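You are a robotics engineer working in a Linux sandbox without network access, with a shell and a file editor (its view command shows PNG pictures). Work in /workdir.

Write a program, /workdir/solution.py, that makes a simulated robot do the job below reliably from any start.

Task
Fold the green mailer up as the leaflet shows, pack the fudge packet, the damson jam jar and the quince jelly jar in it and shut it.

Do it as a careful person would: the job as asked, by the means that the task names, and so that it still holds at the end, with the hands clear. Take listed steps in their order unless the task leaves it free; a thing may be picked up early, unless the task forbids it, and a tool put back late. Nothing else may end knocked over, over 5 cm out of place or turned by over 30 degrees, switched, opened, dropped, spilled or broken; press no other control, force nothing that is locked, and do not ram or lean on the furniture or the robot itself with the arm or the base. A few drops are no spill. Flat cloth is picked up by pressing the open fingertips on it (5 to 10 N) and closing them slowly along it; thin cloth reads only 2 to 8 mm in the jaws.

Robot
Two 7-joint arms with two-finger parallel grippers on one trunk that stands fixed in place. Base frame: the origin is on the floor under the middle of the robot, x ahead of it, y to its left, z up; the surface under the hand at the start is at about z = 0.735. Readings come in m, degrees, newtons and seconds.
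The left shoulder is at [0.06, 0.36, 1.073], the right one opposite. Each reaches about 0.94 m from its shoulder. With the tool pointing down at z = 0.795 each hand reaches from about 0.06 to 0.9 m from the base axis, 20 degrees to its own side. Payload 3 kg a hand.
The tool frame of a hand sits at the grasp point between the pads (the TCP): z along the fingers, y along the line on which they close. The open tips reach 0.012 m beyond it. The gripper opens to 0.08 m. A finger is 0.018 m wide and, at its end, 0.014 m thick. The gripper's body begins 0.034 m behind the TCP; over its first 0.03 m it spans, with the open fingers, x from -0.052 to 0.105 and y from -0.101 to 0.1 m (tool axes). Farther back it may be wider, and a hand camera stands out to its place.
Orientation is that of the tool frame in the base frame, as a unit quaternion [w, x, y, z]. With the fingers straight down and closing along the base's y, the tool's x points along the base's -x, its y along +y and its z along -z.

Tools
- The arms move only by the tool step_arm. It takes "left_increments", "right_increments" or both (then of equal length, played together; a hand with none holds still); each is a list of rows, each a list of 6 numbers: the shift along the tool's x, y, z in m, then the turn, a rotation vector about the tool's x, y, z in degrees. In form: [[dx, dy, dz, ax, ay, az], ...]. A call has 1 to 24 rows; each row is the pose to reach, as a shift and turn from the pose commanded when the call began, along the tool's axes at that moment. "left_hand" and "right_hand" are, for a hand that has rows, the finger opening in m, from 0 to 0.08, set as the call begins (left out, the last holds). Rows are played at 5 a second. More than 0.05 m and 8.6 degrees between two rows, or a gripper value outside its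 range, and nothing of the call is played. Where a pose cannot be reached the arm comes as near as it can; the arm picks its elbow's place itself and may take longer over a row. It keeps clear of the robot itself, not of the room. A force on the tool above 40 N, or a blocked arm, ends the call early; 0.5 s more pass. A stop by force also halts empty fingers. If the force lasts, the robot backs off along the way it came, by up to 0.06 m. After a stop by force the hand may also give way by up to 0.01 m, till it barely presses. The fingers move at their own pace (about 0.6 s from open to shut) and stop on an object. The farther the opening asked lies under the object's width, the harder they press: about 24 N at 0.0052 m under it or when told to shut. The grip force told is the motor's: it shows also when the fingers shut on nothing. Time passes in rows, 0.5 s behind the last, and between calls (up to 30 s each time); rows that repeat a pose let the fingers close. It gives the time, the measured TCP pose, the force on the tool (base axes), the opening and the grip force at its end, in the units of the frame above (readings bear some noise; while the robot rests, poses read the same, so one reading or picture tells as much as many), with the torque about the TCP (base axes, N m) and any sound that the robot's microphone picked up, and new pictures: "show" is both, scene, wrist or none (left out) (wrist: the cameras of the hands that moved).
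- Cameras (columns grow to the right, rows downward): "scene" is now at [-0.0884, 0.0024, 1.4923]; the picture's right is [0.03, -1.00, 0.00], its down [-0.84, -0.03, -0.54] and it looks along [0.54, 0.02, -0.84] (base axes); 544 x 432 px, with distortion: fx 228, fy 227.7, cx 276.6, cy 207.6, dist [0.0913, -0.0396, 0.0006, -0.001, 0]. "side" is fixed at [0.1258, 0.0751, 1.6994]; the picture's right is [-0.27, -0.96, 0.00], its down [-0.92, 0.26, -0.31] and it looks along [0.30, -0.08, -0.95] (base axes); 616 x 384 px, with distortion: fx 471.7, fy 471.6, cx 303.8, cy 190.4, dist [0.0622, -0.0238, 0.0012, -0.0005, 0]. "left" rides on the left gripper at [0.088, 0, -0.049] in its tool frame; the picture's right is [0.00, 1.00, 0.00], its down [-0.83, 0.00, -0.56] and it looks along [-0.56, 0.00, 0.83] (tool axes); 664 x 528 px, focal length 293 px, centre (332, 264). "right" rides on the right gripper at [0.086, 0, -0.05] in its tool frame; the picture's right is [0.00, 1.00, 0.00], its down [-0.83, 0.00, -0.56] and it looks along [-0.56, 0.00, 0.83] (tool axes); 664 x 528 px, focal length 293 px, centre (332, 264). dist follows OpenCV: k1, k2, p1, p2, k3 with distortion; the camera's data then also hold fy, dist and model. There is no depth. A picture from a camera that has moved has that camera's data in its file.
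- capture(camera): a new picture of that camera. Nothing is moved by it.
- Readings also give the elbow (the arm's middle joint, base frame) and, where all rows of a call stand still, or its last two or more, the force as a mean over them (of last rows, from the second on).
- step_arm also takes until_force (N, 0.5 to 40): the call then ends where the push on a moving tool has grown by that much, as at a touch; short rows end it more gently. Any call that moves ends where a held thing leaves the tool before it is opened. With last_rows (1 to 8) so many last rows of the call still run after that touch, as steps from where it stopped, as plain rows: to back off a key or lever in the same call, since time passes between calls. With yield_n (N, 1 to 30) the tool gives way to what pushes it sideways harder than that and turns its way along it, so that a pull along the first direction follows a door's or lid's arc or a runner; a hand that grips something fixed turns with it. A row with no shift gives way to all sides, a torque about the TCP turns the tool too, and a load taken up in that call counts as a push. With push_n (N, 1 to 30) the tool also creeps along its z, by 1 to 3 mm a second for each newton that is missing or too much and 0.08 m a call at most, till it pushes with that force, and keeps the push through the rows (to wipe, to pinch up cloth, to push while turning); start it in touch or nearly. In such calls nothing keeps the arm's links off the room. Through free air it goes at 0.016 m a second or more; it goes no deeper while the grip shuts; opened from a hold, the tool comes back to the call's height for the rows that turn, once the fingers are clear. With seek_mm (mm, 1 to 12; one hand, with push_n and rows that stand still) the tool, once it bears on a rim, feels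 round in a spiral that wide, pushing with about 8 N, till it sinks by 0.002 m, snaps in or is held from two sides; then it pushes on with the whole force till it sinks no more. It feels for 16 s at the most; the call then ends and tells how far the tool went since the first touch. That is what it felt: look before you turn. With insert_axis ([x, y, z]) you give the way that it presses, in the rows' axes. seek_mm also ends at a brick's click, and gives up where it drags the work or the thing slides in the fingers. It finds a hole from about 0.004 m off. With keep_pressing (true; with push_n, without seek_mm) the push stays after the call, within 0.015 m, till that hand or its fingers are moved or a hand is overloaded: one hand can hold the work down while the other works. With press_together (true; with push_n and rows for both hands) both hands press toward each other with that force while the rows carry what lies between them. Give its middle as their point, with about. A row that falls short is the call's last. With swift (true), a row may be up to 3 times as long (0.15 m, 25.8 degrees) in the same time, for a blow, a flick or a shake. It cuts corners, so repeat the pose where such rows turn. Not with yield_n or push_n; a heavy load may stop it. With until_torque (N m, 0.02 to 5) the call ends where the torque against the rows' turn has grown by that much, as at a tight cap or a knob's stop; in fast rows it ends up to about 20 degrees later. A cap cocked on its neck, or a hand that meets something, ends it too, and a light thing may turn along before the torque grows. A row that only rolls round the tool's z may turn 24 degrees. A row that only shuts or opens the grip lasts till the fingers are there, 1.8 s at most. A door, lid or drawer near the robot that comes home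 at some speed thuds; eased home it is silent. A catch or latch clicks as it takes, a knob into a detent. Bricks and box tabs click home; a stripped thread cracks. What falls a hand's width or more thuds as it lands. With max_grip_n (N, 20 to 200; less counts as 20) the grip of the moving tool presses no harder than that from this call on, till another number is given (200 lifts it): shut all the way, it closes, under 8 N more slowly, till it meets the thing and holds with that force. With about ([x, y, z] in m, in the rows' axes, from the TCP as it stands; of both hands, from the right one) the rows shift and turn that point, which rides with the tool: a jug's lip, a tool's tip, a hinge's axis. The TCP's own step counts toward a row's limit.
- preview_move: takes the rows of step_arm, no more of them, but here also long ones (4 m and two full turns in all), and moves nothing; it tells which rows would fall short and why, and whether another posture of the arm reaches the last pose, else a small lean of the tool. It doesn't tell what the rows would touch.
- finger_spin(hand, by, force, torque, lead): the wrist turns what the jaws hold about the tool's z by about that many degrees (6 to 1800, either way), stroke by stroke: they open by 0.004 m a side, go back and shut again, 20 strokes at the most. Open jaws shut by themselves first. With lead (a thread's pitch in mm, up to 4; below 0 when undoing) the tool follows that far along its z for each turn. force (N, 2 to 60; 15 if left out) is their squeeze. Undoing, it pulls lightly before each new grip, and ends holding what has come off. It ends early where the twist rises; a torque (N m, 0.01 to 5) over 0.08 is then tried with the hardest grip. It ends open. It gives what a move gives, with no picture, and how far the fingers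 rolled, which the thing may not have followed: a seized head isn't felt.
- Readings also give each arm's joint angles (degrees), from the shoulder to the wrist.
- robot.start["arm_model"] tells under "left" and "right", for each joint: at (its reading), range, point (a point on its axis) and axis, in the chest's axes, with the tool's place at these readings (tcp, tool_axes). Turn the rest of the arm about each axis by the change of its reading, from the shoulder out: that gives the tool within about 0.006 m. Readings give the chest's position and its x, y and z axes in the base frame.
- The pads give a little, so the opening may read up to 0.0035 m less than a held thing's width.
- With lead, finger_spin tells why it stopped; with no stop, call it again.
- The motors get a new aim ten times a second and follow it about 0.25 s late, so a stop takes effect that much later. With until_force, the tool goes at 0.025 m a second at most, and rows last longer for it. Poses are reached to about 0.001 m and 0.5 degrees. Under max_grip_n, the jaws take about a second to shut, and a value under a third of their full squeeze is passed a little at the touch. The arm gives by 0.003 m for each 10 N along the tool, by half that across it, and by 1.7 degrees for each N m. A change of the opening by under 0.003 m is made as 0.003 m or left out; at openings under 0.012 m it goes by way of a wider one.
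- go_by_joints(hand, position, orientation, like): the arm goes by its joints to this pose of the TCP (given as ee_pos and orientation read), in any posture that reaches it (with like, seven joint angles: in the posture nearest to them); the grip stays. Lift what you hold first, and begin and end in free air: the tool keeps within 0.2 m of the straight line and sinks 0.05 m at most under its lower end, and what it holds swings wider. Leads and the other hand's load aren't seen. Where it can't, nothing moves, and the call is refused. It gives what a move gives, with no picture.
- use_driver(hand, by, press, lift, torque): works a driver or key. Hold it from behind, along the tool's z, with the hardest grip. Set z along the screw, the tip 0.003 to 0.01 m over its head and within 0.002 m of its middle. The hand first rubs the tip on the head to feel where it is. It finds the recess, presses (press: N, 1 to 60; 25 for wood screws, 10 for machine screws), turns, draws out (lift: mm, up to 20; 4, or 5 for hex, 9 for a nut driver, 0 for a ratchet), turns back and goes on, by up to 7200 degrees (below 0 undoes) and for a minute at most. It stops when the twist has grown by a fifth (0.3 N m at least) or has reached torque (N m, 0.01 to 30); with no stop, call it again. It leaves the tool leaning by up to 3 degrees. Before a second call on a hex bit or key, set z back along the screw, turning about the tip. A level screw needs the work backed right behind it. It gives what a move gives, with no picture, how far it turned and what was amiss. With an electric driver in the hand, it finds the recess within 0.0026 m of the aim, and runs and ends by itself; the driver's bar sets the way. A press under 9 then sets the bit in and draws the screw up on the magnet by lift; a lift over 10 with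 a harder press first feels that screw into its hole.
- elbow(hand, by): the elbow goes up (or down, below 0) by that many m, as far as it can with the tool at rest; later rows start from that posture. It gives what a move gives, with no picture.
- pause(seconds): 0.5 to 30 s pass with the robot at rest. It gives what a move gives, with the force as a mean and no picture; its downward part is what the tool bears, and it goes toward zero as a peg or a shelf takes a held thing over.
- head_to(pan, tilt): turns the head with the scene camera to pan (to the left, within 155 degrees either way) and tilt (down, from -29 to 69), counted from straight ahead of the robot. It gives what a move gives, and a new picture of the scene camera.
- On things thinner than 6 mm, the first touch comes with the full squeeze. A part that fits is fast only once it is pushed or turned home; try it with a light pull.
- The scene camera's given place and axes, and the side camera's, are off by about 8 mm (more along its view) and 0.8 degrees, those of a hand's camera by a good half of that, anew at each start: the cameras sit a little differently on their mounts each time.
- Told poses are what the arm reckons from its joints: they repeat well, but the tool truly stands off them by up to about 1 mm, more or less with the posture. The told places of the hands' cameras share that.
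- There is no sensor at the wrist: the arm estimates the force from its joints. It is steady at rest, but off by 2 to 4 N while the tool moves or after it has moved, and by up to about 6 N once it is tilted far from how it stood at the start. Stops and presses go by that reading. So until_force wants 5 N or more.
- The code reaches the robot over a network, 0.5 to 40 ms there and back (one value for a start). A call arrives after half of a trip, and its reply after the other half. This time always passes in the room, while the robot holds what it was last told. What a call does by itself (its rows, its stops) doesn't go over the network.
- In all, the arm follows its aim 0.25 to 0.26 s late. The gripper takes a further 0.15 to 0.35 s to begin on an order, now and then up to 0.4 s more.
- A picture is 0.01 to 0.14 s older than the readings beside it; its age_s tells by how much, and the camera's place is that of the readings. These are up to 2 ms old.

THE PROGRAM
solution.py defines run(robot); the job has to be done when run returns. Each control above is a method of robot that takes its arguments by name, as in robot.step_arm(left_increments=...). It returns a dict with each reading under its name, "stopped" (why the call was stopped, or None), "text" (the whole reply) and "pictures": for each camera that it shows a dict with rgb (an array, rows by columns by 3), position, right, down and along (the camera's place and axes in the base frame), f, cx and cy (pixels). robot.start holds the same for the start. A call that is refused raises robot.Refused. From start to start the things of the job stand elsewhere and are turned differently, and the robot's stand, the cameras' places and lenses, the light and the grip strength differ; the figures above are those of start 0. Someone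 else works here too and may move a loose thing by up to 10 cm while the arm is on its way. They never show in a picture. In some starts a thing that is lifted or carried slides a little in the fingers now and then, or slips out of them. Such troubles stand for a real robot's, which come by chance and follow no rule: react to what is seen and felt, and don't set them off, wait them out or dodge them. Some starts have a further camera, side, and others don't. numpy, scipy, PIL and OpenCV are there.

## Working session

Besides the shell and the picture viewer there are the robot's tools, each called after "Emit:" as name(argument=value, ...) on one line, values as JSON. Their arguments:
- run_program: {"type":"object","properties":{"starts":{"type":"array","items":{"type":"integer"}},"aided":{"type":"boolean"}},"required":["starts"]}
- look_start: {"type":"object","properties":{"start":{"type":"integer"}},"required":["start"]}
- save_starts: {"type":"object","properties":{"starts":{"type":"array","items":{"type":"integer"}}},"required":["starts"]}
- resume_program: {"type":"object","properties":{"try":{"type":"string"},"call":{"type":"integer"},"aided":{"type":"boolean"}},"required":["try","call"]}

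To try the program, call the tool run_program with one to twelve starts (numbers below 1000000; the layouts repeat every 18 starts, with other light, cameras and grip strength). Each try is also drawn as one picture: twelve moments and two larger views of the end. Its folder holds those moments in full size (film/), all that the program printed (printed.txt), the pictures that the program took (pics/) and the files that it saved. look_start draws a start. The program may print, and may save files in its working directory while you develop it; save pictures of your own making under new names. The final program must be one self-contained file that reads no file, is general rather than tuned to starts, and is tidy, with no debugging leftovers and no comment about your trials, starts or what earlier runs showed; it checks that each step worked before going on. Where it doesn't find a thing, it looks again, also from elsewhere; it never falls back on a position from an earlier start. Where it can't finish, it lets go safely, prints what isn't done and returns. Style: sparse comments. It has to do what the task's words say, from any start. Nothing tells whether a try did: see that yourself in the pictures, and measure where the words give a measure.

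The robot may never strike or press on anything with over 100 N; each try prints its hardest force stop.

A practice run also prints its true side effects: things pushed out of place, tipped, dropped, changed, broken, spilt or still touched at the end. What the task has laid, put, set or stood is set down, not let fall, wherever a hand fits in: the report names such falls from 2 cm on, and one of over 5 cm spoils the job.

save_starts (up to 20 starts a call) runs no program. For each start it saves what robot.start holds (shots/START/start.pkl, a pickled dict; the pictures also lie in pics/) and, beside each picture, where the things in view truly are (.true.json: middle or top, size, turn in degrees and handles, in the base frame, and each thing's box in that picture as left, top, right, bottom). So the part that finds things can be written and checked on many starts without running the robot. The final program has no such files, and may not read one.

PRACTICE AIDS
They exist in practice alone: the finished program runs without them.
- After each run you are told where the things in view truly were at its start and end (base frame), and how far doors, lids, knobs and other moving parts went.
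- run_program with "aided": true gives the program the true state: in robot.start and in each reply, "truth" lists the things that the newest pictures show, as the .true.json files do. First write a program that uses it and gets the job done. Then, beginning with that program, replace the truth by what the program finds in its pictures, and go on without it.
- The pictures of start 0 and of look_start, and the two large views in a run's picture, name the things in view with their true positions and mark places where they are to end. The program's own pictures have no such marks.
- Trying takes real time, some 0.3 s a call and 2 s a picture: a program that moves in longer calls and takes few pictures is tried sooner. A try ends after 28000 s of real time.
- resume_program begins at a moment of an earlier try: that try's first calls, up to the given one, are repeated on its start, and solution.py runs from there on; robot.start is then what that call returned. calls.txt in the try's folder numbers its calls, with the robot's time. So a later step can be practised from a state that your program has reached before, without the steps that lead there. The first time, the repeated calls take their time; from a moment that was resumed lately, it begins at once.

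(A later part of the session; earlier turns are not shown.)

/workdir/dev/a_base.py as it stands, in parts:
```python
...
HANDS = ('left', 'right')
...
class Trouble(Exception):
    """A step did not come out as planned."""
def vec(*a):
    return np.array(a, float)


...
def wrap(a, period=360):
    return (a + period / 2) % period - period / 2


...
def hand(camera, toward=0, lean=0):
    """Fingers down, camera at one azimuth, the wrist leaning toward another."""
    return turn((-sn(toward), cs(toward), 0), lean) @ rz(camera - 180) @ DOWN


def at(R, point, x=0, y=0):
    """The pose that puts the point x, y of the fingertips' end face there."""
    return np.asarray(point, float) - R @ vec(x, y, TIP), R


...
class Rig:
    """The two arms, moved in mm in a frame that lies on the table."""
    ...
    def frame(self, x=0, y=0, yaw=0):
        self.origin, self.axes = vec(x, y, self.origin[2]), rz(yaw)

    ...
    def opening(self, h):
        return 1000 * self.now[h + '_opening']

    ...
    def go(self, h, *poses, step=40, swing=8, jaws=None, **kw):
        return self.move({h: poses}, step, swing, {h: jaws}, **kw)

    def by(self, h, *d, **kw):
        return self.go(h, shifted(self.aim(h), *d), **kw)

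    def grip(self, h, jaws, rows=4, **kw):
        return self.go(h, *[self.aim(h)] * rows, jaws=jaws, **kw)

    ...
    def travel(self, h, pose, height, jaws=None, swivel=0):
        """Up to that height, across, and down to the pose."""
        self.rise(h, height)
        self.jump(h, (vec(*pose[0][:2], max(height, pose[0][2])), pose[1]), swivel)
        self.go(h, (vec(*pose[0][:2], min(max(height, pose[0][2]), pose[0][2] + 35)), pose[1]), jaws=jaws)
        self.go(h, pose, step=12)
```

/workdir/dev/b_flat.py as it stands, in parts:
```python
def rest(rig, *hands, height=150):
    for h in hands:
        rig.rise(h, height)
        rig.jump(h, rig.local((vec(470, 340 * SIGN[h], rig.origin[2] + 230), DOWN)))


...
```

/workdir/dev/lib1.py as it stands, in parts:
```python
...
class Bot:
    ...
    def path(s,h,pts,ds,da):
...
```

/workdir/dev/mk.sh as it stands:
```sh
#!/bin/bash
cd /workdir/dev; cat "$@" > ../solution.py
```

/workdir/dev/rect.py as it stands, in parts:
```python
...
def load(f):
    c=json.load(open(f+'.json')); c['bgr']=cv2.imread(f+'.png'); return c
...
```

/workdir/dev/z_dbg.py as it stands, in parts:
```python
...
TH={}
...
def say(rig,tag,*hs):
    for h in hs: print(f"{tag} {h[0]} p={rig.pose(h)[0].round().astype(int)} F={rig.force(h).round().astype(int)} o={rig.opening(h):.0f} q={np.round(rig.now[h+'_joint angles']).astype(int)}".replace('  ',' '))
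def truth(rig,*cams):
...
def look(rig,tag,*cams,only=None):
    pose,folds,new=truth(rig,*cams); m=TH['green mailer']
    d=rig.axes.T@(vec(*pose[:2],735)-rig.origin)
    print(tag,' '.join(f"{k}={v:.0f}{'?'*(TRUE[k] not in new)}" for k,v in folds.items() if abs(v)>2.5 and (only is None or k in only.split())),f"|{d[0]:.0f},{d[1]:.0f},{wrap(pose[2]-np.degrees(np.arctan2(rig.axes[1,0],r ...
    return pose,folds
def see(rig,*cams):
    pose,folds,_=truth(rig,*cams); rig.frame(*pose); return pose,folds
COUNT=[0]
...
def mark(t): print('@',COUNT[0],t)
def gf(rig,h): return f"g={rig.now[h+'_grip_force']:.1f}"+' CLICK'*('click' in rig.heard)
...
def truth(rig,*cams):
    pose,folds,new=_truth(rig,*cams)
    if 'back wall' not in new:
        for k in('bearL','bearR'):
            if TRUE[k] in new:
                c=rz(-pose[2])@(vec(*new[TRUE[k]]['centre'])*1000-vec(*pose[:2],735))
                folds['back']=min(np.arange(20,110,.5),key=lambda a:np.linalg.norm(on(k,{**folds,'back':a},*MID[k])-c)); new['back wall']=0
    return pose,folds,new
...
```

```bash
cd /workdir; ls runs/112_start4 runs/112_start4/film; ls runs/112_start4/pics | tail -5; tail -5 runs/112_start4/calls.txt | cut -c1-200; cat dev/geo.py
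```

```text
runs/112_start4:
calls.txt
film
film.png
pics
printed.txt
solution.py

runs/112_start4/film:
00_418s.png
01_435s.png
02_443s.png
03_457s.png
04_477s.png
05_486s.png
06_505s.png
07_525s.png
08_564s.png
09_576s.png
10_586s.png
11_596s.png
493_left.png
494_right.json
494_right.png
495_scene.json
495_scene.png
456 591.7 s step_arm
457 596.0 s go_by_joints
458 596.0 s capture
459 596.0 s capture
460 596.0 s capture
"""offline geometric model, box frame in mm"""
import numpy as np, mujoco, cv2, itertools
from a_base import *
A=np.array
import kin
def box(x0,x1,y0,y1,z0,z1): return A(list(itertools.product((x0,x1),(y0,y1),(z0,z1))),float)
def prism(poly): return A([(x,y,z) for x,y in poly for z in(-1.5,1.5)],float)
def rect(x0,x1,y0,y1): return [(x0,y0),(x1,y0),(x1,y1),(x0,y1)]
mir=lambda P,sx,sy=1:[(sx*x,sy*y) for x,y in P]
EAR=[(87.5,51),(132.5,51),(132.5,94),(105,110),(87.5,110)]
WING=[(80,115),(96,117),(112,126),(126,141),(133,157),(133,181),(80,199)]
FLAP=[(-74.5,206.6),(74.5,206.6),(74.5,245),(69,258),(56,263),(-56,263),(-69,258),(-74.5,245)]
# name: parent, hinge point, axis, outline
PAN={'base':(None,None,None,rect(-90.8,90.8,-49,49)),
 'front':('base',(0,-49),(-1,0),rect(-87.5,87.5,-112,-49)),
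 'back':('base',(0,49),(1,0),rect(-87.5,87.5,49,112)),
 'lid':('back',(0,112),(1,0),rect(-80,80,112,206.6)),
 'flap':('lid',(0,206.6),(1,0),FLAP)}
for n,s in(('L',-1),('R',1)):
    PAN['fear'+n]=('front',(s*87.5,0),(0,-s),mir(EAR,s,-1)); PAN['bear'+n]=('back',(s*87.5,0),(0,-s),mir(EAR,s))
    PAN['out'+n]=('base',(s*90.8,0),(0,-s),mir(rect(90.8,153.8,-50,50),s))
    PAN['top'+n]=('out'+n,(s*153.8,0),(0,-s),mir(rect(153.8,160.7,-49,49),s))
    PAN['in'+n]=('top'+n,(s*160.7,0),(0,-s),mir([(160.7,-45),(222,-42.5),(222,42.5),(160.7,45)],s))
    PAN['wing'+n]=('lid',(s*80,0),(0,-s),mir(WING,s))
def panels(ang):
    T={}
    for n,(par,h,ax,_) in PAN.items():
        if par is None: T[n]=(np.eye(3),A([0,0,1.5])); continue
        Q=kin.rot(A([*ax,0.]),np.radians(ang.get(n,0))); h=A([*h,0.]); R,t=T[par]
        T[n]=(R@Q,t+R@(h-Q@h))
    return T
def pt(ang,n,x,y,z=0):
    R,t=panels(ang)[n]; return R@A([x,y,z],float)+t
def cyl(r,z0,z1,n=12): return A([(r*np.cos(a),r*np.sin(a),z) for a in np.arange(n)*2*np.pi/n for z in(z0,z1)])
HAND={'body':np.vstack([box(-20,20,-100,100,-34,-35),box(-22,22,-101,101,-45,-46),box(-32,32,-100,100,-80,-92),box(-30,30,-85,85,-99,-100)]),
 'plug':box(-52,-25,-17,17,-85,-40),'cam':box(72,108,-16,16,-75,-36),'arm':box(20,80,-9,9,-100,-55),'l7':cyl(45,-100,-262)}
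def finger(s): return {'tip':box(-9,9,0,s*14,-6,12.3),'root':np.vstack([box(-9,9,0,s*14,-6,-5),box(-10.5,10.5,0,s*26,-33,-34)])}
PARTS={}
for n,v in PAN.items(): PARTS[n]=prism(v[3])
for h in('left','right'):
    for k,v in HAND.items(): PARTS[h[0]+'.'+k]=v
    for s,n in((1,'P'),(-1,'N')):
        for k,v in finger(s).items(): PARTS[h[0]+'.'+k+n]=v
CAPS={'l6':(50,80),'l6b':(42,88),'l5d':(42,20),'l5t':(30,140),'l5':(60,100),'l4':(60,120),'l3':(60,150),'l2':(62,120),'l1':(65,283)}
x='<mujoco><asset>'+''.join(f'<mesh name="{n}" vertex="{" ".join(map(str,(v/1000).ravel()))}"/>' for n,v in PARTS.items())+'</asset><worldbody>'
x+=''.join(f'<body name="{n}" mocap="true"><geom name="{n}" type="mesh" mesh="{n}"/></body>' for n in PARTS)
x+=''.join(f'<body name="{h}.{n}" mocap="true"><geom name="{h}.{n}" type="capsule" size="{r/1000} {l/2000}"/></body>' for h in'lr' for n,(r,l) in CAPS.items())
M=mujoco.MjModel.from_xml_string(x+'</worldbody></mujoco>'); Dd=mujoco.MjData(M)
GID={M.geom(i).name:i for i in range(M.ngeom)}
POSE={}
_q=np.zeros(4)
def put(n,R,t):
    POSE[n]=(R,t); i=M.body_mocapid[M.geom_bodyid[GID[n]]]; Dd.mocap_pos[i]=t/1000; mujoco.mju_mat2Quat(_q,np.ascontiguousarray(R).ravel()); Dd.mocap_quat[i]=_q
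def zframe(z):
    z=z/np.linalg.norm(z); x=np.cross(z,[0,0,1.] if abs(z[2])<.9 else [1.,0,0]); x/=np.linalg.norm(x); return A([x,np.cross(z,x),z]).T
from scipy.optimize import nnls
def hulldist(a,b):
    U,V=verts(a),verts(b); m=U.mean(0); U=U-m; V=V-m; w=1e4
    K=np.vstack([np.hstack([U.T,-V.T]),w*np.r_[np.ones(len(U)),np.zeros(len(V))],w*np.r_[np.zeros(len(U)),np.ones(len(V))]])
    return float(nnls(K,A([0,0,0,w,w]),maxiter=2000)[1])
class Scene:
    def __init__(s,cx=.48,cy=0,yaw=-90): s.c=A([cx,cy,.735]); s.M=rz(yaw); s.q={}; s.has=set(); s.box({})
    def box(s,ang):
        s.ang=dict(ang)
        for n,(R,t) in panels(ang).items(): put(n,R,t)
    def hand(s,h,p,R,op=0):
        p=A(p,float); s.has.add(h)
        for k in HAND: put(h[0]+'.'+k,R,p)
        for g,n in((1,'P'),(-1,'N')):
            for k in('tip','root'): put(h[0]+'.'+k+n,R,p+R[:,1]*g*op/2)
    def arm(s,h,q):
        s.q[h]=q; p,R,P,X=kin.fk(h,q,True); P=(P-s.c)@s.M*1000; X=X@s.M*(A([1,1,1,1,1,-1,1]) if h=='left' else A([-1,1,-1,1,-1,1,-1]))[:,None]; W=P[5]; f=-X[4]; o=np.cross(X[5],X[6]); o*=np.sign(o@(P[6]-W)); u=-X[2]
        C={'l6':(W+30*X[5],X[5]),'l6b':(W+44*o,o),'l5d':(W+75*X[5],X[5]),'l5t':(W-130*f+78*X[5],f),'l5':(W-260*f,f),'l4':(P[3],X[3]),'l3':(P[1]+171*u,u),'l2':(P[1],X[1]),'l1':(P[1]+191*X[0],X[0])}
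        for n,(c,z) in C.items(): put(h[0]+'.'+n,zframe(z),c)
    def world(s,p,R): return s.c+s.M@A(p,float)/1000,s.M@R
    def solve(s,h,p,R,op=0,q0=None,q3=None):
        s.hand(h,p,R,op); q,e=kin.ik(h,*s.world(p,R),s.q[h] if q0 is None else q0,q3=q3); s.arm(h,q); return q,e
    def parts(s,h,arm=True): return [n for n in POSE if n.startswith(h[0]+'.') and (arm or n[2:] not in CAPS)]
    def dist(s,As,Bs,far=60,skip=()):
        mujoco.mj_kinematics(M,Dd); best=(far,None,None); G=Dd.geom_xpos; rb=M.geom_rbound
        for a in As:
            i=GID[a]
            for b in Bs:
                j=GID[b]
                if (a[2:],b) in skip: continue
                d=G[i]-G[j]
                if (d@d)**.5-rb[i]-rb[j]>best[0]/1000: continue
                d=mujoco.mj_geomDistance(M,Dd,i,j,far/1000,None)*1000
                if abs(d)<1e-4: d=hulldist(a,b)
                if d<best[0]-1e-6: best=(round(d,1),a,b)
        return best
    def table(s,As):
        best=(1e3,None)
        for a in As:
            R,t=POSE[a]
            if a[2:] in CAPS: r,l=CAPS[a[2:]]; z=t[2]-abs(R[2,2])*l/2-r+(400 if a[2:]=='l1' else 0)
            else: z=(PARTS[a]@R[2]).min()+t[2]
            if z<best[0]: best=(round(float(z),1),a)
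        return best
def verts(n):
    R,t=POSE[n]
    if n[2:] in CAPS and n[1]=='.':
        r,l=CAPS[n[2:]]; v=np.vstack([cyl(r,-l/2,l/2),cyl(r*.7,-l/2-r*.7,l/2+r*.7),[[0,0,l/2+r],[0,0,-l/2-r]]])
    else: v=PARTS[n]
    return v@R.T+t
from scipy.spatial import ConvexHull
def render(az=-60,el=30,sc=1.3,ctr=(0,0,80),size=(520,460),names=None):
    f=-A([cs(el)*cs(az),cs(el)*sn(az),sn(el)]); r=A([-sn(az),cs(az),0]); u=np.cross(r,f); W,H=size
    im=np.full((H,W,3),235,np.uint8); zb=np.full((H,W),1e9); yy,xx=np.mgrid[:H,:W]
    for n in names or POSE:
        v=verts(n)-A(ctr); P=np.c_[W/2+sc*v@r,H/2-sc*v@u,v@f]; hull=ConvexHull(v)
        col=A((70,160,70) if n in PAN else (200,140,110) if n[0]=='l' else (110,140,220))*(.55 if n[2:] in('cam','plug','arm') else 1)
        for tri,eq in zip(hull.simplices,hull.equations):
            if eq[:3]@f>-1e-3: continue
            T=P[tri]; x0,y0=np.maximum(T[:,:2].min(0).astype(int),0); x1,y1=np.minimum(T[:,:2].max(0).astype(int)+2,(W,H))
            if x1<=x0 or y1<=y0: continue
            m=np.zeros((y1-y0,x1-x0),np.uint8); cv2.fillConvexPoly(m,np.round((T[:,:2]-(x0,y0))*16).astype(np.int32),1,shift=4)
            c=np.linalg.lstsq(np.c_[T[:,:2],np.ones(3)],T[:,2],rcond=None)[0]; z=np.clip(c[0]*xx[y0:y1,x0:x1]+c[1]*yy[y0:y1,x0:x1]+c[2],T[:,2].min(),T[:,2].max())
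            k=(m>0)&(z<zb[y0:y1,x0:x1]); zb[y0:y1,x0:x1][k]=z[k]; im[y0:y1,x0:x1][k]=col*(.7+.3*eq[:3]@A([.3,-.5,.81]))
    e=np.abs(cv2.Laplacian(np.minimum(zb,500),cv2.CV_64F))>5; im[e]//=2
    return im
def overlay(s,pic,names=None,up=2):
    from rect import load,proj
    c=load(pic); im=cv2.resize(c['bgr'],None,fx=up,fy=up,interpolation=cv2.INTER_CUBIC)
    for n in names or POSE:
        w=s.c+verts(n)@s.M.T/1000
        if ((w-A(c['position']))@A(c['along'])).min()<.02: continue
        uv=(proj(c,w)+.5)*up-.5
        cv2.polylines(im,[cv2.convexHull(uv.astype(np.int32))],True,(0,255,255) if n in PAN else (0,0,255),1)
    return im
TIPS=('tipP','tipN','rootP','rootN')
def report(s,h,tag,touch=(),e=0):
    o='left' if h=='right' else 'right'
    sk={(t,n) for t in TIPS for n in touch}
    a=s.dist(s.parts(h),list(PAN),skip=sk); t=s.dist([h[0]+'.'+k for k in TIPS],touch) if touch else None
    b=s.dist(s.parts(h),s.parts(o),120) if o in s.has else None
    f=lambda r:'-' if r is None or r[1] is None else ' '.join(map(str,r))
    print(f'{tag}: q={s.q[h].round().astype(int)}{" IKERR" if e>1e-3 else ""} box[{f(a)}] touch[{f(t)}] arm[{f(b)}] table{s.table([n for n in s.parts(h) if n[2:] not in TIPS])} side {max(abs((s.c+verts(h[0]+'.'+k)@s.M.T/1000)[:,1]).max() for k in('l4','l5','l6','l7')):.2f}')
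Q0={'left':[7,-11,6,141,2,50,12],'right':[17,4,5,117,0,59,22]}
def reach(s,h,pose,op=0,fresh=False):
    """follows the pose from the last one in small steps, as the robot would"""
    if fresh or h not in s.q: s.q[h]=A(Q0[h],float)
    q=s.q[h]; p0,R0=kin.fk(h,q); p1,R1=s.world(*pose); w=Rotation.from_matrix(R0.T@R1).as_rotvec(); n=max(1,int(np.degrees(np.linalg.norm(w))/15),int(np.linalg.norm(p1-p0)/.08))
    for i in range(1,n+1): q,e=kin.ik(h,p0+(p1-p0)*i/n,R0@Rotation.from_rotvec(w*i/n).as_matrix(),q)
    s.hand(h,*pose,op); s.arm(h,q); return e
def chk(s,h,pose,tag,touch=(),op=0,fresh=False): report(s,h,tag,touch,reach(s,h,pose,op,fresh))
```

View /workdir/runs/112_start4/film.png

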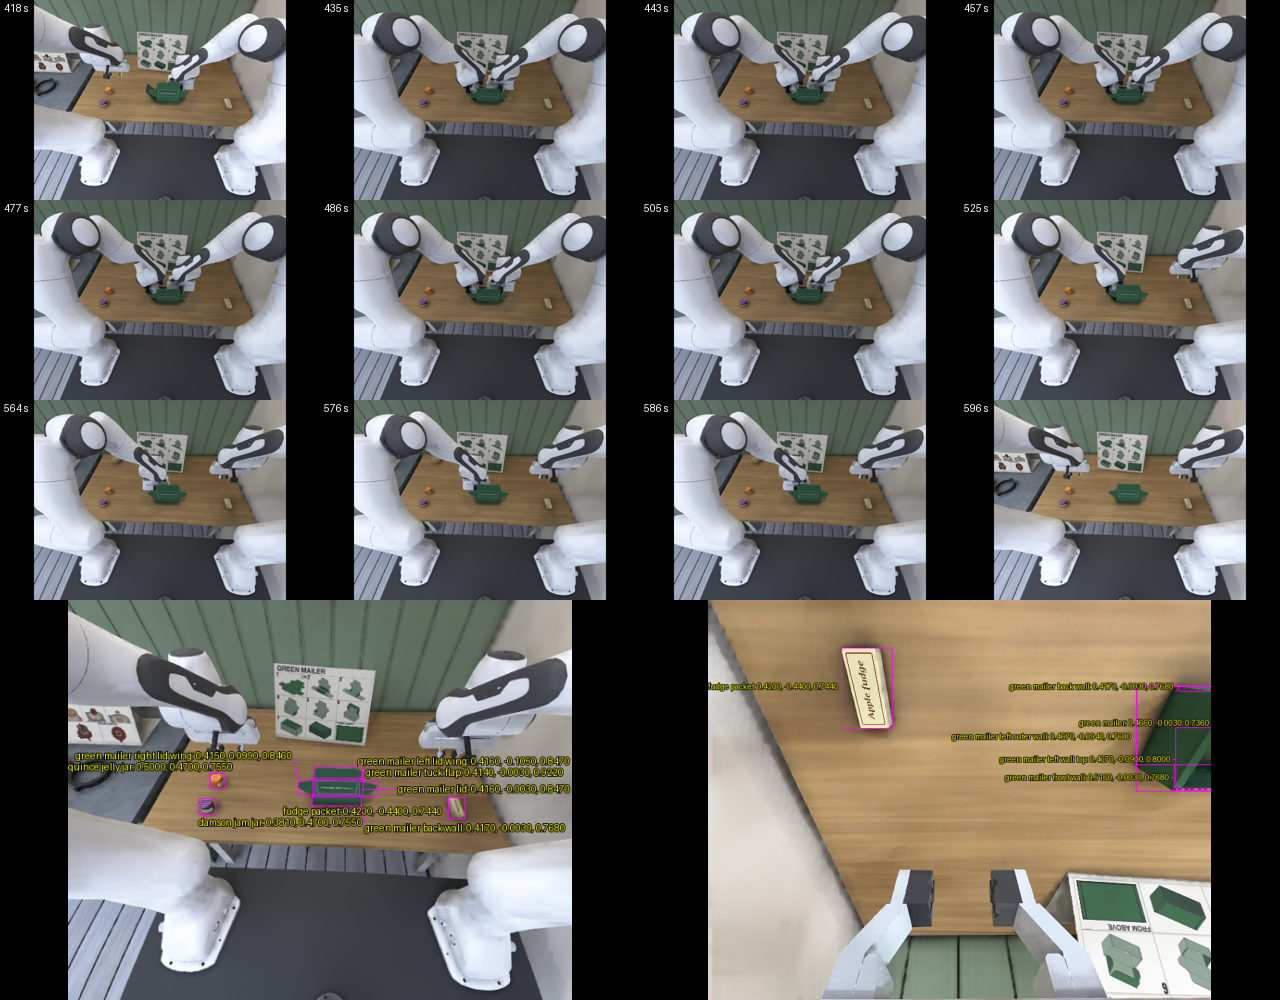

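```bash
cd /workdir/dev; python3 - <<'E'
import json
t=json.load(open('/workdir/runs/112_start4/pics/495_scene.true.json'))['things'] if __import__('os').path.exists('/workdir/runs/112_start4/pics/495_scene.true.json') else json.load(open('/workdir/shots/4/pics/000_scene.true.json'))['things']
for x in t:
    if any(k in x['name'] for k in('wing','flap',' lid','fudge','jam')) or x['name']=='green mailer': print({k:v for k,v in x.items() if k!='box'})
E
cat > m8.py <<'E'
def run(robot):
    rig=Rig(robot); rest(rig,*HANDS); truth(rig)
    f=TH['fudge packet']; print(f.get('size')); p=vec(*f['centre'][:2])*1000; h='right'
    R=hand(180+wrap(f['yaw'],180)); rig.travel(h,at(R,(*p,7)),150,75)
    for j in (50,46,43,40,37):
        rig.grip(h,j,6,max_grip_n=20); print(j,f"op{rig.opening(h):.1f}",gf(rig,h))
        if rig.now[h+'_grip_force']>6: break
    rig.by(h,0,0,60,step=15); truth(rig); print(TH['fudge packet']['centre'],f"op{rig.opening(h):.1f}",gf(rig,h))
    rig.by(h,0,-60,0); rig.by(h,0,0,-48,step=12); print(f"op{rig.opening(h):.1f}",gf(rig,h)); rig.grip(h,50); rig.by(h,0,0,100)
E
./mk.sh a_base.py z_dbg.py b_flat.py c_side.py m8.py
```

```text
{'name': 'green mailer', 'centre': [0.458, 0.042, 0.736], 'size': [0.181, 0.098, 0.003], 'yaw': 40.0, 'tilt': 0, 'foot_top_z': [0.735, 0.738]}
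{'name': 'fudge packet', 'centre': [0.344, -0.242, 0.744], 'size': [0.078, 0.042, 0.019], 'yaw': 117.0, 'tilt': 0, 'foot_top_z': [0.735, 0.754]}
{'name': 'damson jam jar', 'centre': [0.414, 0.286, 0.755], 'size': [0.043, 0.043, 0.04], 'yaw': -87.0, 'tilt': 0, 'foot_top_z': [0.735, 0.775]}
{'name': 'green mailer right lid wing', 'centre': [0.435, 0.23, 0.736], 'handles': [[0.447, 0.252, 0.736]], 'moves': 'turns', 'axis': [0.64, -0.77, 0.0], 'pivot': [0.418, 0.215, 0.736], 'now': 0.0, 'shut_open': [90.0, 0.0]}
```

Emit:
run_program(starts=[4,7], aided=true)

```text
start 4: the program ran to its end; ended at 26 s after 16 calls; force stops 0; side effects: none; picture: runs/113_start4/film.png
truly, at the start (base frame, m): green mailer middle [0.458, 0.042, 0.736], turned 40.0 degrees; fudge packet middle [0.344, -0.242, 0.744], turned 117.0 degrees; green mailer inside top [0.455, 0.046, 0.738], turned 40.0 degrees; damson jam jar middle [0.414, 0.286, 0.755], turned -87.0 degrees; quince jelly jar middle [0.563, 0.285, 0.755], turned -8.0 degrees; green mailer left front ear middle [0.424, -0.088, 0.736], turned to -0.0 degrees (shut 90.0, open 0.0); green mailer left outer wall middle [0.363, -0.036, 0.736], turned to -0.0 degrees (shut 90.0, open 0.0); green mailer left wall top middle [0.336, -0.058, 0.736], turned to -0.0 degrees (shut 90.0, open 0.0); green mailer left inner wall middle [0.31, -0.079, 0.736], turned to -0.0 degrees (shut 90.0, open 0.0); green mailer front wall middle [0.509, -0.019, 0.736], turned to 0.0 degrees (shut 90.0, open 0.0); green mailer right inner wall middle [0.605, 0.164, 0.736], turned to -0.0 degrees (shut 90.0, open 0.0); green mailer left back ear middle [0.324, 0.034, 0.736], turned to 0.0 degrees (shut 90.0, open 0.0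); green mailer right wall top middle [0.579, 0.143, 0.736], turned to -0.0 degrees (shut 90.0, open 0.0); green mailer right lid wing middle [0.435, 0.23, 0.736], turned to 0.0 degrees (shut 90.0, open 0.0); green mailer right back ear middle [0.491, 0.173, 0.736], turned to 0.0 degrees (shut 90.0, open 0.0); green mailer back wall middle [0.406, 0.105, 0.736], turned to -0.0 degrees (shut 90.0, open 0.0)
truly, at the end (base frame, m): green mailer middle [0.458, 0.042, 0.736], turned 40.0 degrees; fudge packet middle [0.344, -0.303, 0.744], turned 117.0 degrees; green mailer inside top [0.455, 0.046, 0.738], turned 40.0 degrees; damson jam jar middle [0.414, 0.286, 0.755], turned -87.0 degrees; quince jelly jar middle [0.563, 0.285, 0.755], turned -8.0 degrees; green mailer right lid wing middle [0.435, 0.23, 0.736], turned to 0.0 degrees (shut 90.0, open 0.0); green mailer left inner wall middle [0.31, -0.079, 0.736], turned to -0.0 degrees (shut 90.0, open 0.0); green mailer left front ear middle [0.424, -0.088, 0.736], turned to -0.0 degrees (shut 90.0, open 0.0); green mailer left wall top middle [0.336, -0.058, 0.736], turned to -0.0 degrees (shut 90.0, open 0.0); green mailer right back ear middle [0.491, 0.173, 0.736], turned to 0.0 degrees (shut 90.0, open 0.0); green mailer left outer wall middle [0.363, -0.036, 0.736], turned to -0.0 degrees (shut 90.0, open 0.0); green mailer tuck flap middle [0.308, 0.223, 0.736], turned to -0.0 degrees (shut 90.0, open 0.0); green mailer lid middle [0.356, 0.165, 0.736], turned to -0.0 degrees (shut 90.0, open 0.0); green mailer right inner wall middle [0.605, 0.164, 0.736], turned to -0.0 degrees (shut 90.0, open 0.0); green mailer right wall top middle [0.579, 0.143, 0.736], turned to -0.0 degrees (shut 90.0, open 0.0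); green mailer right outer wall middle [0.552, 0.121, 0.736], turned to -0.0 degrees (shut 90.0, open 0.0)
truly, parts that move: green mailer left front ear turns from 90 (shut) to 0 (open) degrees: -0 at the start, -0 to -0 on the way, -0 at the end; green mailer left outer wall turns from 90 (shut) to 0 (open) degrees: -0 at the start, -0 to -0 on the way, -0 at the end; green mailer left wall top turns from 90 (shut) to 0 (open) degrees: -0 at the start, -0 to -0 on the way, -0 at the end; green mailer left inner wall turns from 90 (shut) to 0 (open) degrees: -0 at the start, -0 to -0 on the way, -0 at the end; green mailer front wall turns from 90 (shut) to 0 (open) degrees: 0 at the start, 0 to 0 on the way, 0 at the end; green mailer right inner wall turns from 90 (shut) to 0 (open) degrees: -0 at the start, -0 to -0 on the way, -0 at the end; green mailer left back ear turns from 90 (shut) to 0 (open) degrees: 0 at the start, 0 to 0 on the way, 0 at the end; green mailer right wall top turns from 90 (shut) to 0 (open) degrees: -0 at the start, -0 to -0 on the way, -0 at the end
[0.078, 0.042, 0.019]
50 op50.0 g=0.0
46 op46.0 g=0.0
43 op43.0 g=0.0
40 op40.9 g=7.5
[0.344, -0.243, 0.805] op41.0 g=7.5
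op41.0 g=7.6

start 7: the program ran to its end; ended at 23 s after 17 calls; force stops 0; side effects: none; picture: runs/113_start7/film.png
truly, at the start (base frame, m): green mailer middle [0.478, 0.077, 0.736], turned -85.0 degrees; fudge packet middle [0.514, -0.33, 0.744], turned -1.0 degrees; green mailer inside top [0.482, 0.078, 0.738], turned -85.0 degrees; damson jam jar middle [0.391, 0.252, 0.755], turned -52.0 degrees; quince jelly jar middle [0.541, 0.461, 0.755], turned -59.0 degrees; green mailer right lid wing middle [0.645, -0.012, 0.736], turned to 0.0 degrees (shut 90.0, open 0.0); green mailer left inner wall middle [0.463, 0.268, 0.736], turned to -0.0 degrees (shut 90.0, open 0.0); green mailer right back ear middle [0.566, -0.025, 0.736], turned to 0.0 degrees (shut 90.0, open 0.0); green mailer left wall top middle [0.466, 0.234, 0.736], turned to -0.0 degrees (shut 90.0, open 0.0); green mailer right inner wall middle [0.494, -0.113, 0.736], turned to -0.0 degrees (shut 90.0, open 0.0); green mailer right wall top middle [0.491, -0.079, 0.736], turned to -0.0 degrees (shut 90.0, open 0.0); green mailer left outer wall middle [0.469, 0.2, 0.736], turned to -0.0 degrees (shut 90.0, open 0.0); green mailer right outer wall middle [0.488, -0.045, 0.736], turned to -0.0 degrees (shut 90.0, open 0.0); leaflet middle [0.889, 0.055, 0.868], turned -89.0 degrees; green mailer left back ear middle [0.548, 0.192, 0.736], turned to 0.0 degrees (shut 90.0, open 0.0); green mailer lid middle [0.637, 0.09, 0.736], turned to -0.0 degrees (shut 90.0, open 0.0)
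truly, at the end (base frame, m): green mailer middle [0.478, 0.077, 0.736], turned -85.0 degrees; fudge packet middle [0.513, -0.389, 0.744], turned -1.0 degrees; green mailer inside top [0.482, 0.078, 0.738], turned -85.0 degrees; damson jam jar middle [0.391, 0.252, 0.755], turned -52.0 degrees; quince jelly jar middle [0.541, 0.461, 0.755], turned -59.0 degrees; green mailer left inner wall middle [0.463, 0.268, 0.736], turned to -0.0 degrees (shut 90.0, open 0.0); green mailer left wall top middle [0.466, 0.234, 0.736], turned to -0.0 degrees (shut 90.0, open 0.0); green mailer left outer wall middle [0.469, 0.2, 0.736], turned to -0.0 degrees (shut 90.0, open 0.0); green mailer left back ear middle [0.548, 0.192, 0.736], turned to 0.0 degrees (shut 90.0, open 0.0); green mailer left front ear middle [0.391, 0.18, 0.736], turned to -0.0 degrees (shut 90.0, open 0.0); green mailer right inner wall middle [0.494, -0.113, 0.736], turned to -0.0 degrees (shut 90.0, open 0.0); green mailer left lid wing middle [0.629, 0.192, 0.736], turned to 0.0 degrees (shut 90.0, open 0.0); green mailer right wall top middle [0.491, -0.079, 0.736], turned to -0.0 degrees (shut 90.0, open 0.0); green mailer back wall middle [0.559, 0.084, 0.736], turned to -0.0 degrees (shut 90.0, open 0.0); green mailer front wall middle [0.398, 0.071, 0.736], turned to 0.0 degrees (shut 90.0, open 0.0); green mailer right outer wall middle [0.488, -0.045, 0.736], turned to -0.0 degrees (shut 90.0, open 0.0)
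truly, parts that move: green mailer right lid wing turns from 90 (shut) to 0 (open) degrees: 0 at the start, 0 to 0 on the way, 0 at the end; green mailer left inner wall turns from 90 (shut) to 0 (open) degrees: -0 at the start, -0 to -0 on the way, -0 at the end; green mailer right back ear turns from 90 (shut) to 0 (open) degrees: 0 at the start, 0 to 0 on the way, 0 at the end; green mailer left wall top turns from 90 (shut) to 0 (open) degrees: -0 at the start, -0 to -0 on the way, -0 at the end; green mailer right inner wall turns from 90 (shut) to 0 (open) degrees: -0 at the start, -0 to -0 on the way, -0 at the end; green mailer right wall top turns from 90 (shut) to 0 (open) degrees: -0 at the start, -0 to -0 on the way, -0 at the end; green mailer left outer wall turns from 90 (shut) to 0 (open) degrees: -0 at the start, -0 to -0 on the way, -0 at the end; green mailer right outer wall turns from 90 (shut) to 0 (open) degrees: -0 at the start, -0 to -0 on the way, -0 at the end
[0.078, 0.042, 0.019]
50 op50.4 g=0.1
46 op46.4 g=0.1
43 op43.5 g=0.2
40 op41.6 g=3.0
37 op40.7 g=13.3
[0.514, -0.33, 0.805] op40.7 g=12.5
op40.7 g=13.6
```

```bash
cd /workdir/dev; cat > d_pack.py <<'E'


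def nip(rig, h, width):
    """Closes the jaws in steps until they hold something soft."""
    for jaws in width + np.arange(7, -9, -3):
        rig.grip(h, jaws, 6, max_grip_n=20)
        if rig.now[h + '_grip_force'] > 6:
            return
    raise Trouble('the jaws shut on nothing')


def stow(rig, h, x, y, z, lean, width):
    """Lowers what the hand holds into the box; z is the height of the fingertips at the end."""
    R = hand(-90, -90, lean)
    rig.travel(h, at(R, (x, min(y, 5), 130)), 170, swivel=25)
    rig.go(h, at(R, (x, y, 105)), at(R, (x, y, z)), step=7)
    say(rig,'down',h)
    rig.grip(h, width + 5)
    rig.go(h, at(R, (x, y, 75)), step=12)
    rig.go(h, at(R, (x, y - 30, 150)))
E
cat > m8.py <<'E'
def where(rig,k):
    x=TH[k]; print(k,(rig.axes.T@(vec(*x['centre'])*1000-rig.origin)).round(),round(wrap(x['yaw']-90,180)),x['tilt'])
def run(robot):
    rig=Rig(robot); COUNT[0]=460; see(rig,'left','right','scene'); box=(*rig.origin[:2],np.degrees(np.arctan2(rig.axes[1,0],rig.axes[0,0])))
    f=TH['fudge packet']; p=vec(*f['centre'][:2])*1000; h='right'; rig.frame()
    R=hand(wrap(f['yaw'],180)); rig.travel(h,at(R,(*p,6)),150,70); nip(rig,h,42); rig.frame(*box)
    stow(rig,h,-32,-6,23,0,42); rig.grip(h,47,1,max_grip_n=200); look(rig,'fudge',h,'scene',only=''); where(rig,'fudge packet'); rest(rig,h); h='left'
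    for k,x,y,z,lean in(('damson jam jar',16,20,29,22),('quince jelly jar',32,-23,21,0)):
        see(rig,'left','right','scene'); p=rig.axes.T@(vec(*TH[k]['centre'])*1000-rig.origin)
        rig.travel(h,at(hand(-90,-90,lean),(*p[:2],z)),150,70); rig.grip(h,0,6); print(rig.opening(h))
        stow(rig,h,x,y,z+3.5,lean,43); look(rig,'jar',h,'scene',only=''); where(rig,k)
    rest(rig,h); look(rig,'packed','left','right','scene',only='lid'); mark('packed')
E
./mk.sh a_base.py z_dbg.py b_flat.py c_side.py d_pack.py m8.py
```

```text
(no output)
```

Emit:
resume_program(try="112_start4", call=460, aided=true)

```text
start 4: the program crashed; ended at 616 s after 12 calls; force stops 1, the hardest at 42 N; side effects: treat fudge broken; picture: runs/114_start4/film.png
truly, at the start (base frame, m): green mailer middle [0.458, 0.042, 0.736], turned 40.0 degrees; fudge packet middle [0.344, -0.242, 0.744], turned 117.0 degrees; green mailer inside top [0.455, 0.046, 0.738], turned 40.0 degrees; damson jam jar middle [0.414, 0.286, 0.755], turned -87.0 degrees; quince jelly jar middle [0.563, 0.285, 0.755], turned -8.0 degrees; green mailer left front ear middle [0.424, -0.088, 0.736], turned to -0.0 degrees (shut 90.0, open 0.0); green mailer left outer wall middle [0.363, -0.036, 0.736], turned to -0.0 degrees (shut 90.0, open 0.0); green mailer left wall top middle [0.336, -0.058, 0.736], turned to -0.0 degrees (shut 90.0, open 0.0); green mailer left inner wall middle [0.31, -0.079, 0.736], turned to -0.0 degrees (shut 90.0, open 0.0); green mailer front wall middle [0.509, -0.019, 0.736], turned to 0.0 degrees (shut 90.0, open 0.0); green mailer right inner wall middle [0.605, 0.164, 0.736], turned to -0.0 degrees (shut 90.0, open 0.0); green mailer left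 back ear middle [0.324, 0.034, 0.736], turned to 0.0 degrees (shut 90.0, open 0.0); green mailer right wall top middle [0.579, 0.143, 0.736], turned to -0.0 degrees (shut 90.0, open 0.0); green mailer right lid wing middle [0.435, 0.23, 0.736], turned to 0.0 degrees (shut 90.0, open 0.0); green mailer right back ear middle [0.491, 0.173, 0.736], turned to 0.0 degrees (shut 90.0, open 0.0); green mailer back wall middle [0.406, 0.105, 0.736], turned to -0.0 degrees (shut 90.0, open 0.0)
truly, at the end (base frame, m): green mailer middle [0.466, -0.003, 0.736], turned 90.0 degrees; fudge packet middle [0.42, -0.439, 0.744], turned 180.0 degrees; damson jam jar middle [0.381, 0.47, 0.755], turned -87.0 degrees; quince jelly jar middle [0.5, 0.47, 0.755], turned -8.0 degrees; green mailer right lid wing middle [0.415, 0.099, 0.846], turned to -0.1 degrees (shut 90.0, open 0.0); green mailer right wall top middle [0.466, 0.085, 0.799], turned to 90.5 degrees (shut 90.0, open 0.0); green mailer right outer wall middle [0.466, 0.088, 0.768], turned to 89.6 degrees (shut 90.0, open 0.0); green mailer right front ear middle [0.494, 0.085, 0.767], turned to 89.4 degrees (shut 90.0, open 0.0); green mailer right inner wall middle [0.466, 0.081, 0.769], turned to 88.9 degrees (shut 90.0, open 0.0); green mailer left lid wing middle [0.416, -0.105, 0.847], turned to -0.0 degrees (shut 90.0, open 0.0); green mailer tuck flap middle [0.414, -0.003, 0.922], turned to 0.1 degrees (shut 90.0, open 0.0); green mailer lid middle [0.416, -0.003, 0.847], turned to -0.5 degrees (shut 90.0, open 0.0); green mailer front wall middle [0.516, -0.003, 0.768], turned to 89.4 degrees (shut 90.0, open 0.0); green mailer back wall middle [0.417, -0.003, 0.768], turned to 89.3 degrees (shut 90.0, open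 0.0)
truly, parts that move: green mailer left front ear turns from 90 (shut) to 0 (open) degrees: -0 at the start, -0 to 90.2 on the way, 89.4 at the end; green mailer left outer wall turns from 90 (shut) to 0 (open) degrees: -0 at the start, -0 to 90.4 on the way, 89.7 at the end; green mailer left wall top turns from 90 (shut) to 0 (open) degrees: -0 at the start, -0 to 81.1 on the way, 78.3 at the end; green mailer left inner wall turns from 90 (shut) to 0 (open) degrees: -0 at the start, -0 to 113.3 on the way, 100.9 at the end; green mailer front wall turns from 90 (shut) to 0 (open) degrees: 0 at the start, 0 to 89.4 on the way, 89.4 at the end; green mailer right inner wall turns from 90 (shut) to 0 (open) degrees: -0 at the start, -0 to 110.1 on the way, 88.9 at the end; green mailer left back ear turns from 90 (shut) to 0 (open) degrees: 0 at the start, 0 to 0 on the way, 0 at the end; green mailer right wall top turns from 90 (shut) to 0 (open) degrees: -0 at the start, -0 to 99.3 on the way, 90.5 at the end
Traceback (most recent call last):
  File "solution.py", line 650, in run
    R=hand(wrap(f['yaw'],180)); rig.travel(h,at(R,(*p,6)),150,70); nip(rig,h,42); rig.frame(*box)
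                                                                   ~~~^^^^^^^^^^
  File "solution.py", line 633, in nip
    raise Trouble('the jaws shut on nothing')
<run_path>.Trouble: the jaws shut on nothing
```

```bash
cd /workdir; head -20 runs/114_start4/printed.txt | cut -c1-250; tail -12 runs/114_start4/calls.txt
```

```text
Traceback (most recent call last):
  File "solution.py", line 650, in run
    R=hand(wrap(f['yaw'],180)); rig.travel(h,at(R,(*p,6)),150,70); nip(rig,h,42); rig.frame(*box)
                                                                   ~~~^^^^^^^^^^
  File "solution.py", line 633, in nip
    raise Trouble('the jaws shut on nothing')
<run_path>.Trouble: the jaws shut on nothing
461 596.1 s capture
462 596.1 s capture
463 596.1 s capture
464 601.4 s go_by_joints
465 603.2 s step_arm
466 604.3 s step_arm
467 607.0 s step_arm
468 608.7 s step_arm
469 610.4 s step_arm
470 612.2 s step_arm
471 613.9 s step_arm
472 615.6 s step_arm
```

```bash
cd /workdir/dev; sed -i 's/np.arange(7, -9, -3)/np.arange(7, -19, -3)/; s/        if rig.now\[h + .\_grip_force.\] > 6:/        print(jaws,round(rig.opening(h),1),gf(rig,h))\n&/' d_pack.py; ./mk.sh a_base.py z_dbg.py b_flat.py c_side.py d_pack.py m8.py
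```

```text
(no output)
```

Emit:
resume_program(try="112_start4", call=460, aided=true)

```text
start 4: the program crashed; ended at 678 s after 56 calls; force stops 0; side effects: treat fudge broken; treat quince is still touched; treat box flap is still touched; picture: runs/115_start4/film.png
truly, at the start (base frame, m): green mailer middle [0.458, 0.042, 0.736], turned 40.0 degrees; fudge packet middle [0.344, -0.242, 0.744], turned 117.0 degrees; green mailer inside top [0.455, 0.046, 0.738], turned 40.0 degrees; damson jam jar middle [0.414, 0.286, 0.755], turned -87.0 degrees; quince jelly jar middle [0.563, 0.285, 0.755], turned -8.0 degrees; green mailer left front ear middle [0.424, -0.088, 0.736], turned to -0.0 degrees (shut 90.0, open 0.0); green mailer left outer wall middle [0.363, -0.036, 0.736], turned to -0.0 degrees (shut 90.0, open 0.0); green mailer left wall top middle [0.336, -0.058, 0.736], turned to -0.0 degrees (shut 90.0, open 0.0); green mailer left inner wall middle [0.31, -0.079, 0.736], turned to -0.0 degrees (shut 90.0, open 0.0); green mailer front wall middle [0.509, -0.019, 0.736], turned to 0.0 degrees (shut 90.0, open 0.0); green mailer right inner wall middle [0.605, 0.164, 0.736], turned to -0.0 degrees (shut 90.0, open 0.0); green mailer left back ear middle [0.324, 0.034, 0.736], turned to 0.0 degrees (shut 90.0, open 0.0); green mailer right wall top middle [0.579, 0.143, 0.736], turned to -0.0 degrees (shut 90.0, open 0.0); green mailer right lid wing middle [0.435, 0.23, 0.736], turned to 0.0 degrees (shut 90.0, open 0.0); green mailer right back ear middle [0.491, 0.173, 0.736], turned to 0.0 degrees (shut 90.0, open 0.0); green mailer back wall middle [0.406, 0.105, 0.736], turned to -0.0 degrees (shut 90.0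, open 0.0)
truly, at the end (base frame, m): green mailer middle [0.466, -0.001, 0.737], turned 90.0 degrees; fudge packet middle [0.419, -0.442, 0.744], turned -178.0 degrees; green mailer inside top [0.462, -0.001, 0.738], turned 90.0 degrees; damson jam jar middle [0.387, 0.465, 0.755], turned -85.0 degrees; green mailer front wall middle [0.515, -0.002, 0.768], turned to 89.3 degrees (shut 90.0, open 0.0); green mailer right inner wall middle [0.466, 0.083, 0.769], turned to 88.9 degrees (shut 90.0, open 0.0); green mailer right wall top middle [0.466, 0.086, 0.799], turned to 90.5 degrees (shut 90.0, open 0.0); green mailer right outer wall middle [0.466, 0.09, 0.768], turned to 89.6 degrees (shut 90.0, open 0.0); green mailer back wall middle [0.417, -0.001, 0.768], turned to 90.0 degrees (shut 90.0, open 0.0); green mailer lid middle [0.419, -0.001, 0.847], turned to 2.3 degrees (shut 90.0, open 0.0); green mailer left inner wall middle [0.465, -0.085, 0.77], turned to 101.0 degrees (shut 90.0, open 0.0); green mailer left front ear middle [0.493, -0.089, 0.767], turned to 89.4 degrees (shut 90.0, open 0.0); green mailer right lid wing middle [0.419, 0.101, 0.846], turned to -0.1 degrees (shut 90.0, open 0.0); green mailer left wall top middle [0.465, -0.089, 0.8], turned to 78.2 degrees (shut 90.0, open 0.0); green mailer left outer wall middle [0.465, -0.092, 0.768], turned to 89.7 degrees (shut 90.0, open 0.0); green mailer tuck flap middle [0.421, -0.001, 0.922], turned to -2.3 degrees (shut 90.0, open 0.0)
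truly, parts that move: green mailer left front ear turns from 90 (shut) to 0 (open) degrees: -0 at the start, -0 to 89.4 on the way, 89.4 at the end; green mailer left outer wall turns from 90 (shut) to 0 (open) degrees: -0 at the start, -0 to 89.7 on the way, 89.7 at the end; green mailer left wall top turns from 90 (shut) to 0 (open) degrees: -0 at the start, -0 to 78.3 on the way, 78.2 at the end; green mailer left inner wall turns from 90 (shut) to 0 (open) degrees: -0 at the start, -0 to 101 on the way, 101 at the end; green mailer front wall turns from 90 (shut) to 0 (open) degrees: 0 at the start, 0 to 89.4 on the way, 89.3 at the end; green mailer right inner wall turns from 90 (shut) to 0 (open) degrees: -0 at the start, -0 to 88.9 on the way, 88.9 at the end; green mailer left back ear turns from 90 (shut) to 0 (open) degrees: 0 at the start, 0 to 0 on the way, 0 at the end; green mailer right wall top turns from 90 (shut) to 0 (open) degrees: -0 at the start, -0 to 90.5 on the way, 90.5 at the end
49 48.8 g=0.0
46 45.8 g=0.0
43 42.8 g=0.0
40 39.8 g=0.1
37 36.9 g=0.0
34 33.8 g=0.1
31 32.4 g=8.9
  MSG stopped in row 4 (right hand): the held thing left the tool; the commanded pose is now the measured one
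  l p=[342 -5 230] F=[ 1 -1 1] o=50 q=[ 2 -14  1 152  0 42  3]
  r p=[-437  49 152] F=[ 0 -3 1] o=31 q=[ -18  -9  6 162  3  27 -195]
down r p=[-31 -7 36] F=[-1 -1 1] o=31 q=[ 19  31  16 130 -22  22 -127]
fudge  |2,0,-0.7 
fudge packet [-439.   50.    9.] -88 0
42.0
  MSG stopped in row 4 (left hand): the held thing left the tool; the commanded pose is now the measured one
  l p=[471 84 140] F=[-1 0 1] o=0 q=[ -8  -2  -8 152  -8  52 -190]
  r p=[-339  -6 230] F=[ 3 -3 0] o=47 q=[ 0 -14  3 152  1 42  2]
down l p=[14 16 44] F=[-1 0 1] o=0 q=[ 15  36  23 118  -1  47 -143]
jar  |0,1,0.1 
damson jam jar [466.  83.  20.] 5 0
42.5
  MSG the left forearm leant on something, up to 41 N | hardest press of base, trunk or arm so far: 39 N | stopped in row 16 (left hand): the arm was blocked (forearm on something outside); the commanded pose is now the measured one
  l p=[ 29 -27 52] F=[1 0 2] o=42 q=[ 17  30  18 127 -22  25 -127]
  r p=[-339  -7 230] F=[1 2 2] o=47 q=[ 0 -14  3 152  1 42  2]
Traceback (most recent call last):
  File "solution.py", line 656, in run
    stow(rig,h,x,y,z+3.5,lean,43); look(rig,'jar',h,'scene',only=''); where(rig,k)
    ~~~~^^^^^^^^^^^^^^^^^^^^^^^^^
  File "solution.py", line 641, in stow
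    rig.go(h, at(R, (x, y, 105)), at(R, (x, y, z)), step=7)
    ~~~~~~^^^^^^^^^^^^^^^^^^^^^^^^^^^^^^^^^^^^^^^^^^^^^^^^^
  File "solution.py", line 194, in go
    return self.move({h: poses}, step, swing, {h: jaws}, **kw)
           ~~~~~~~~~^^^^^^^^^^^^^^^^^^^^^^^^^^^^^^^^^^^^^^^^^^
  File "solution.py", line 187, in move
    raise Trouble('a pose is out of reach' if short else 'the arm met something')
<run_path>.Trouble: the arm met something
```

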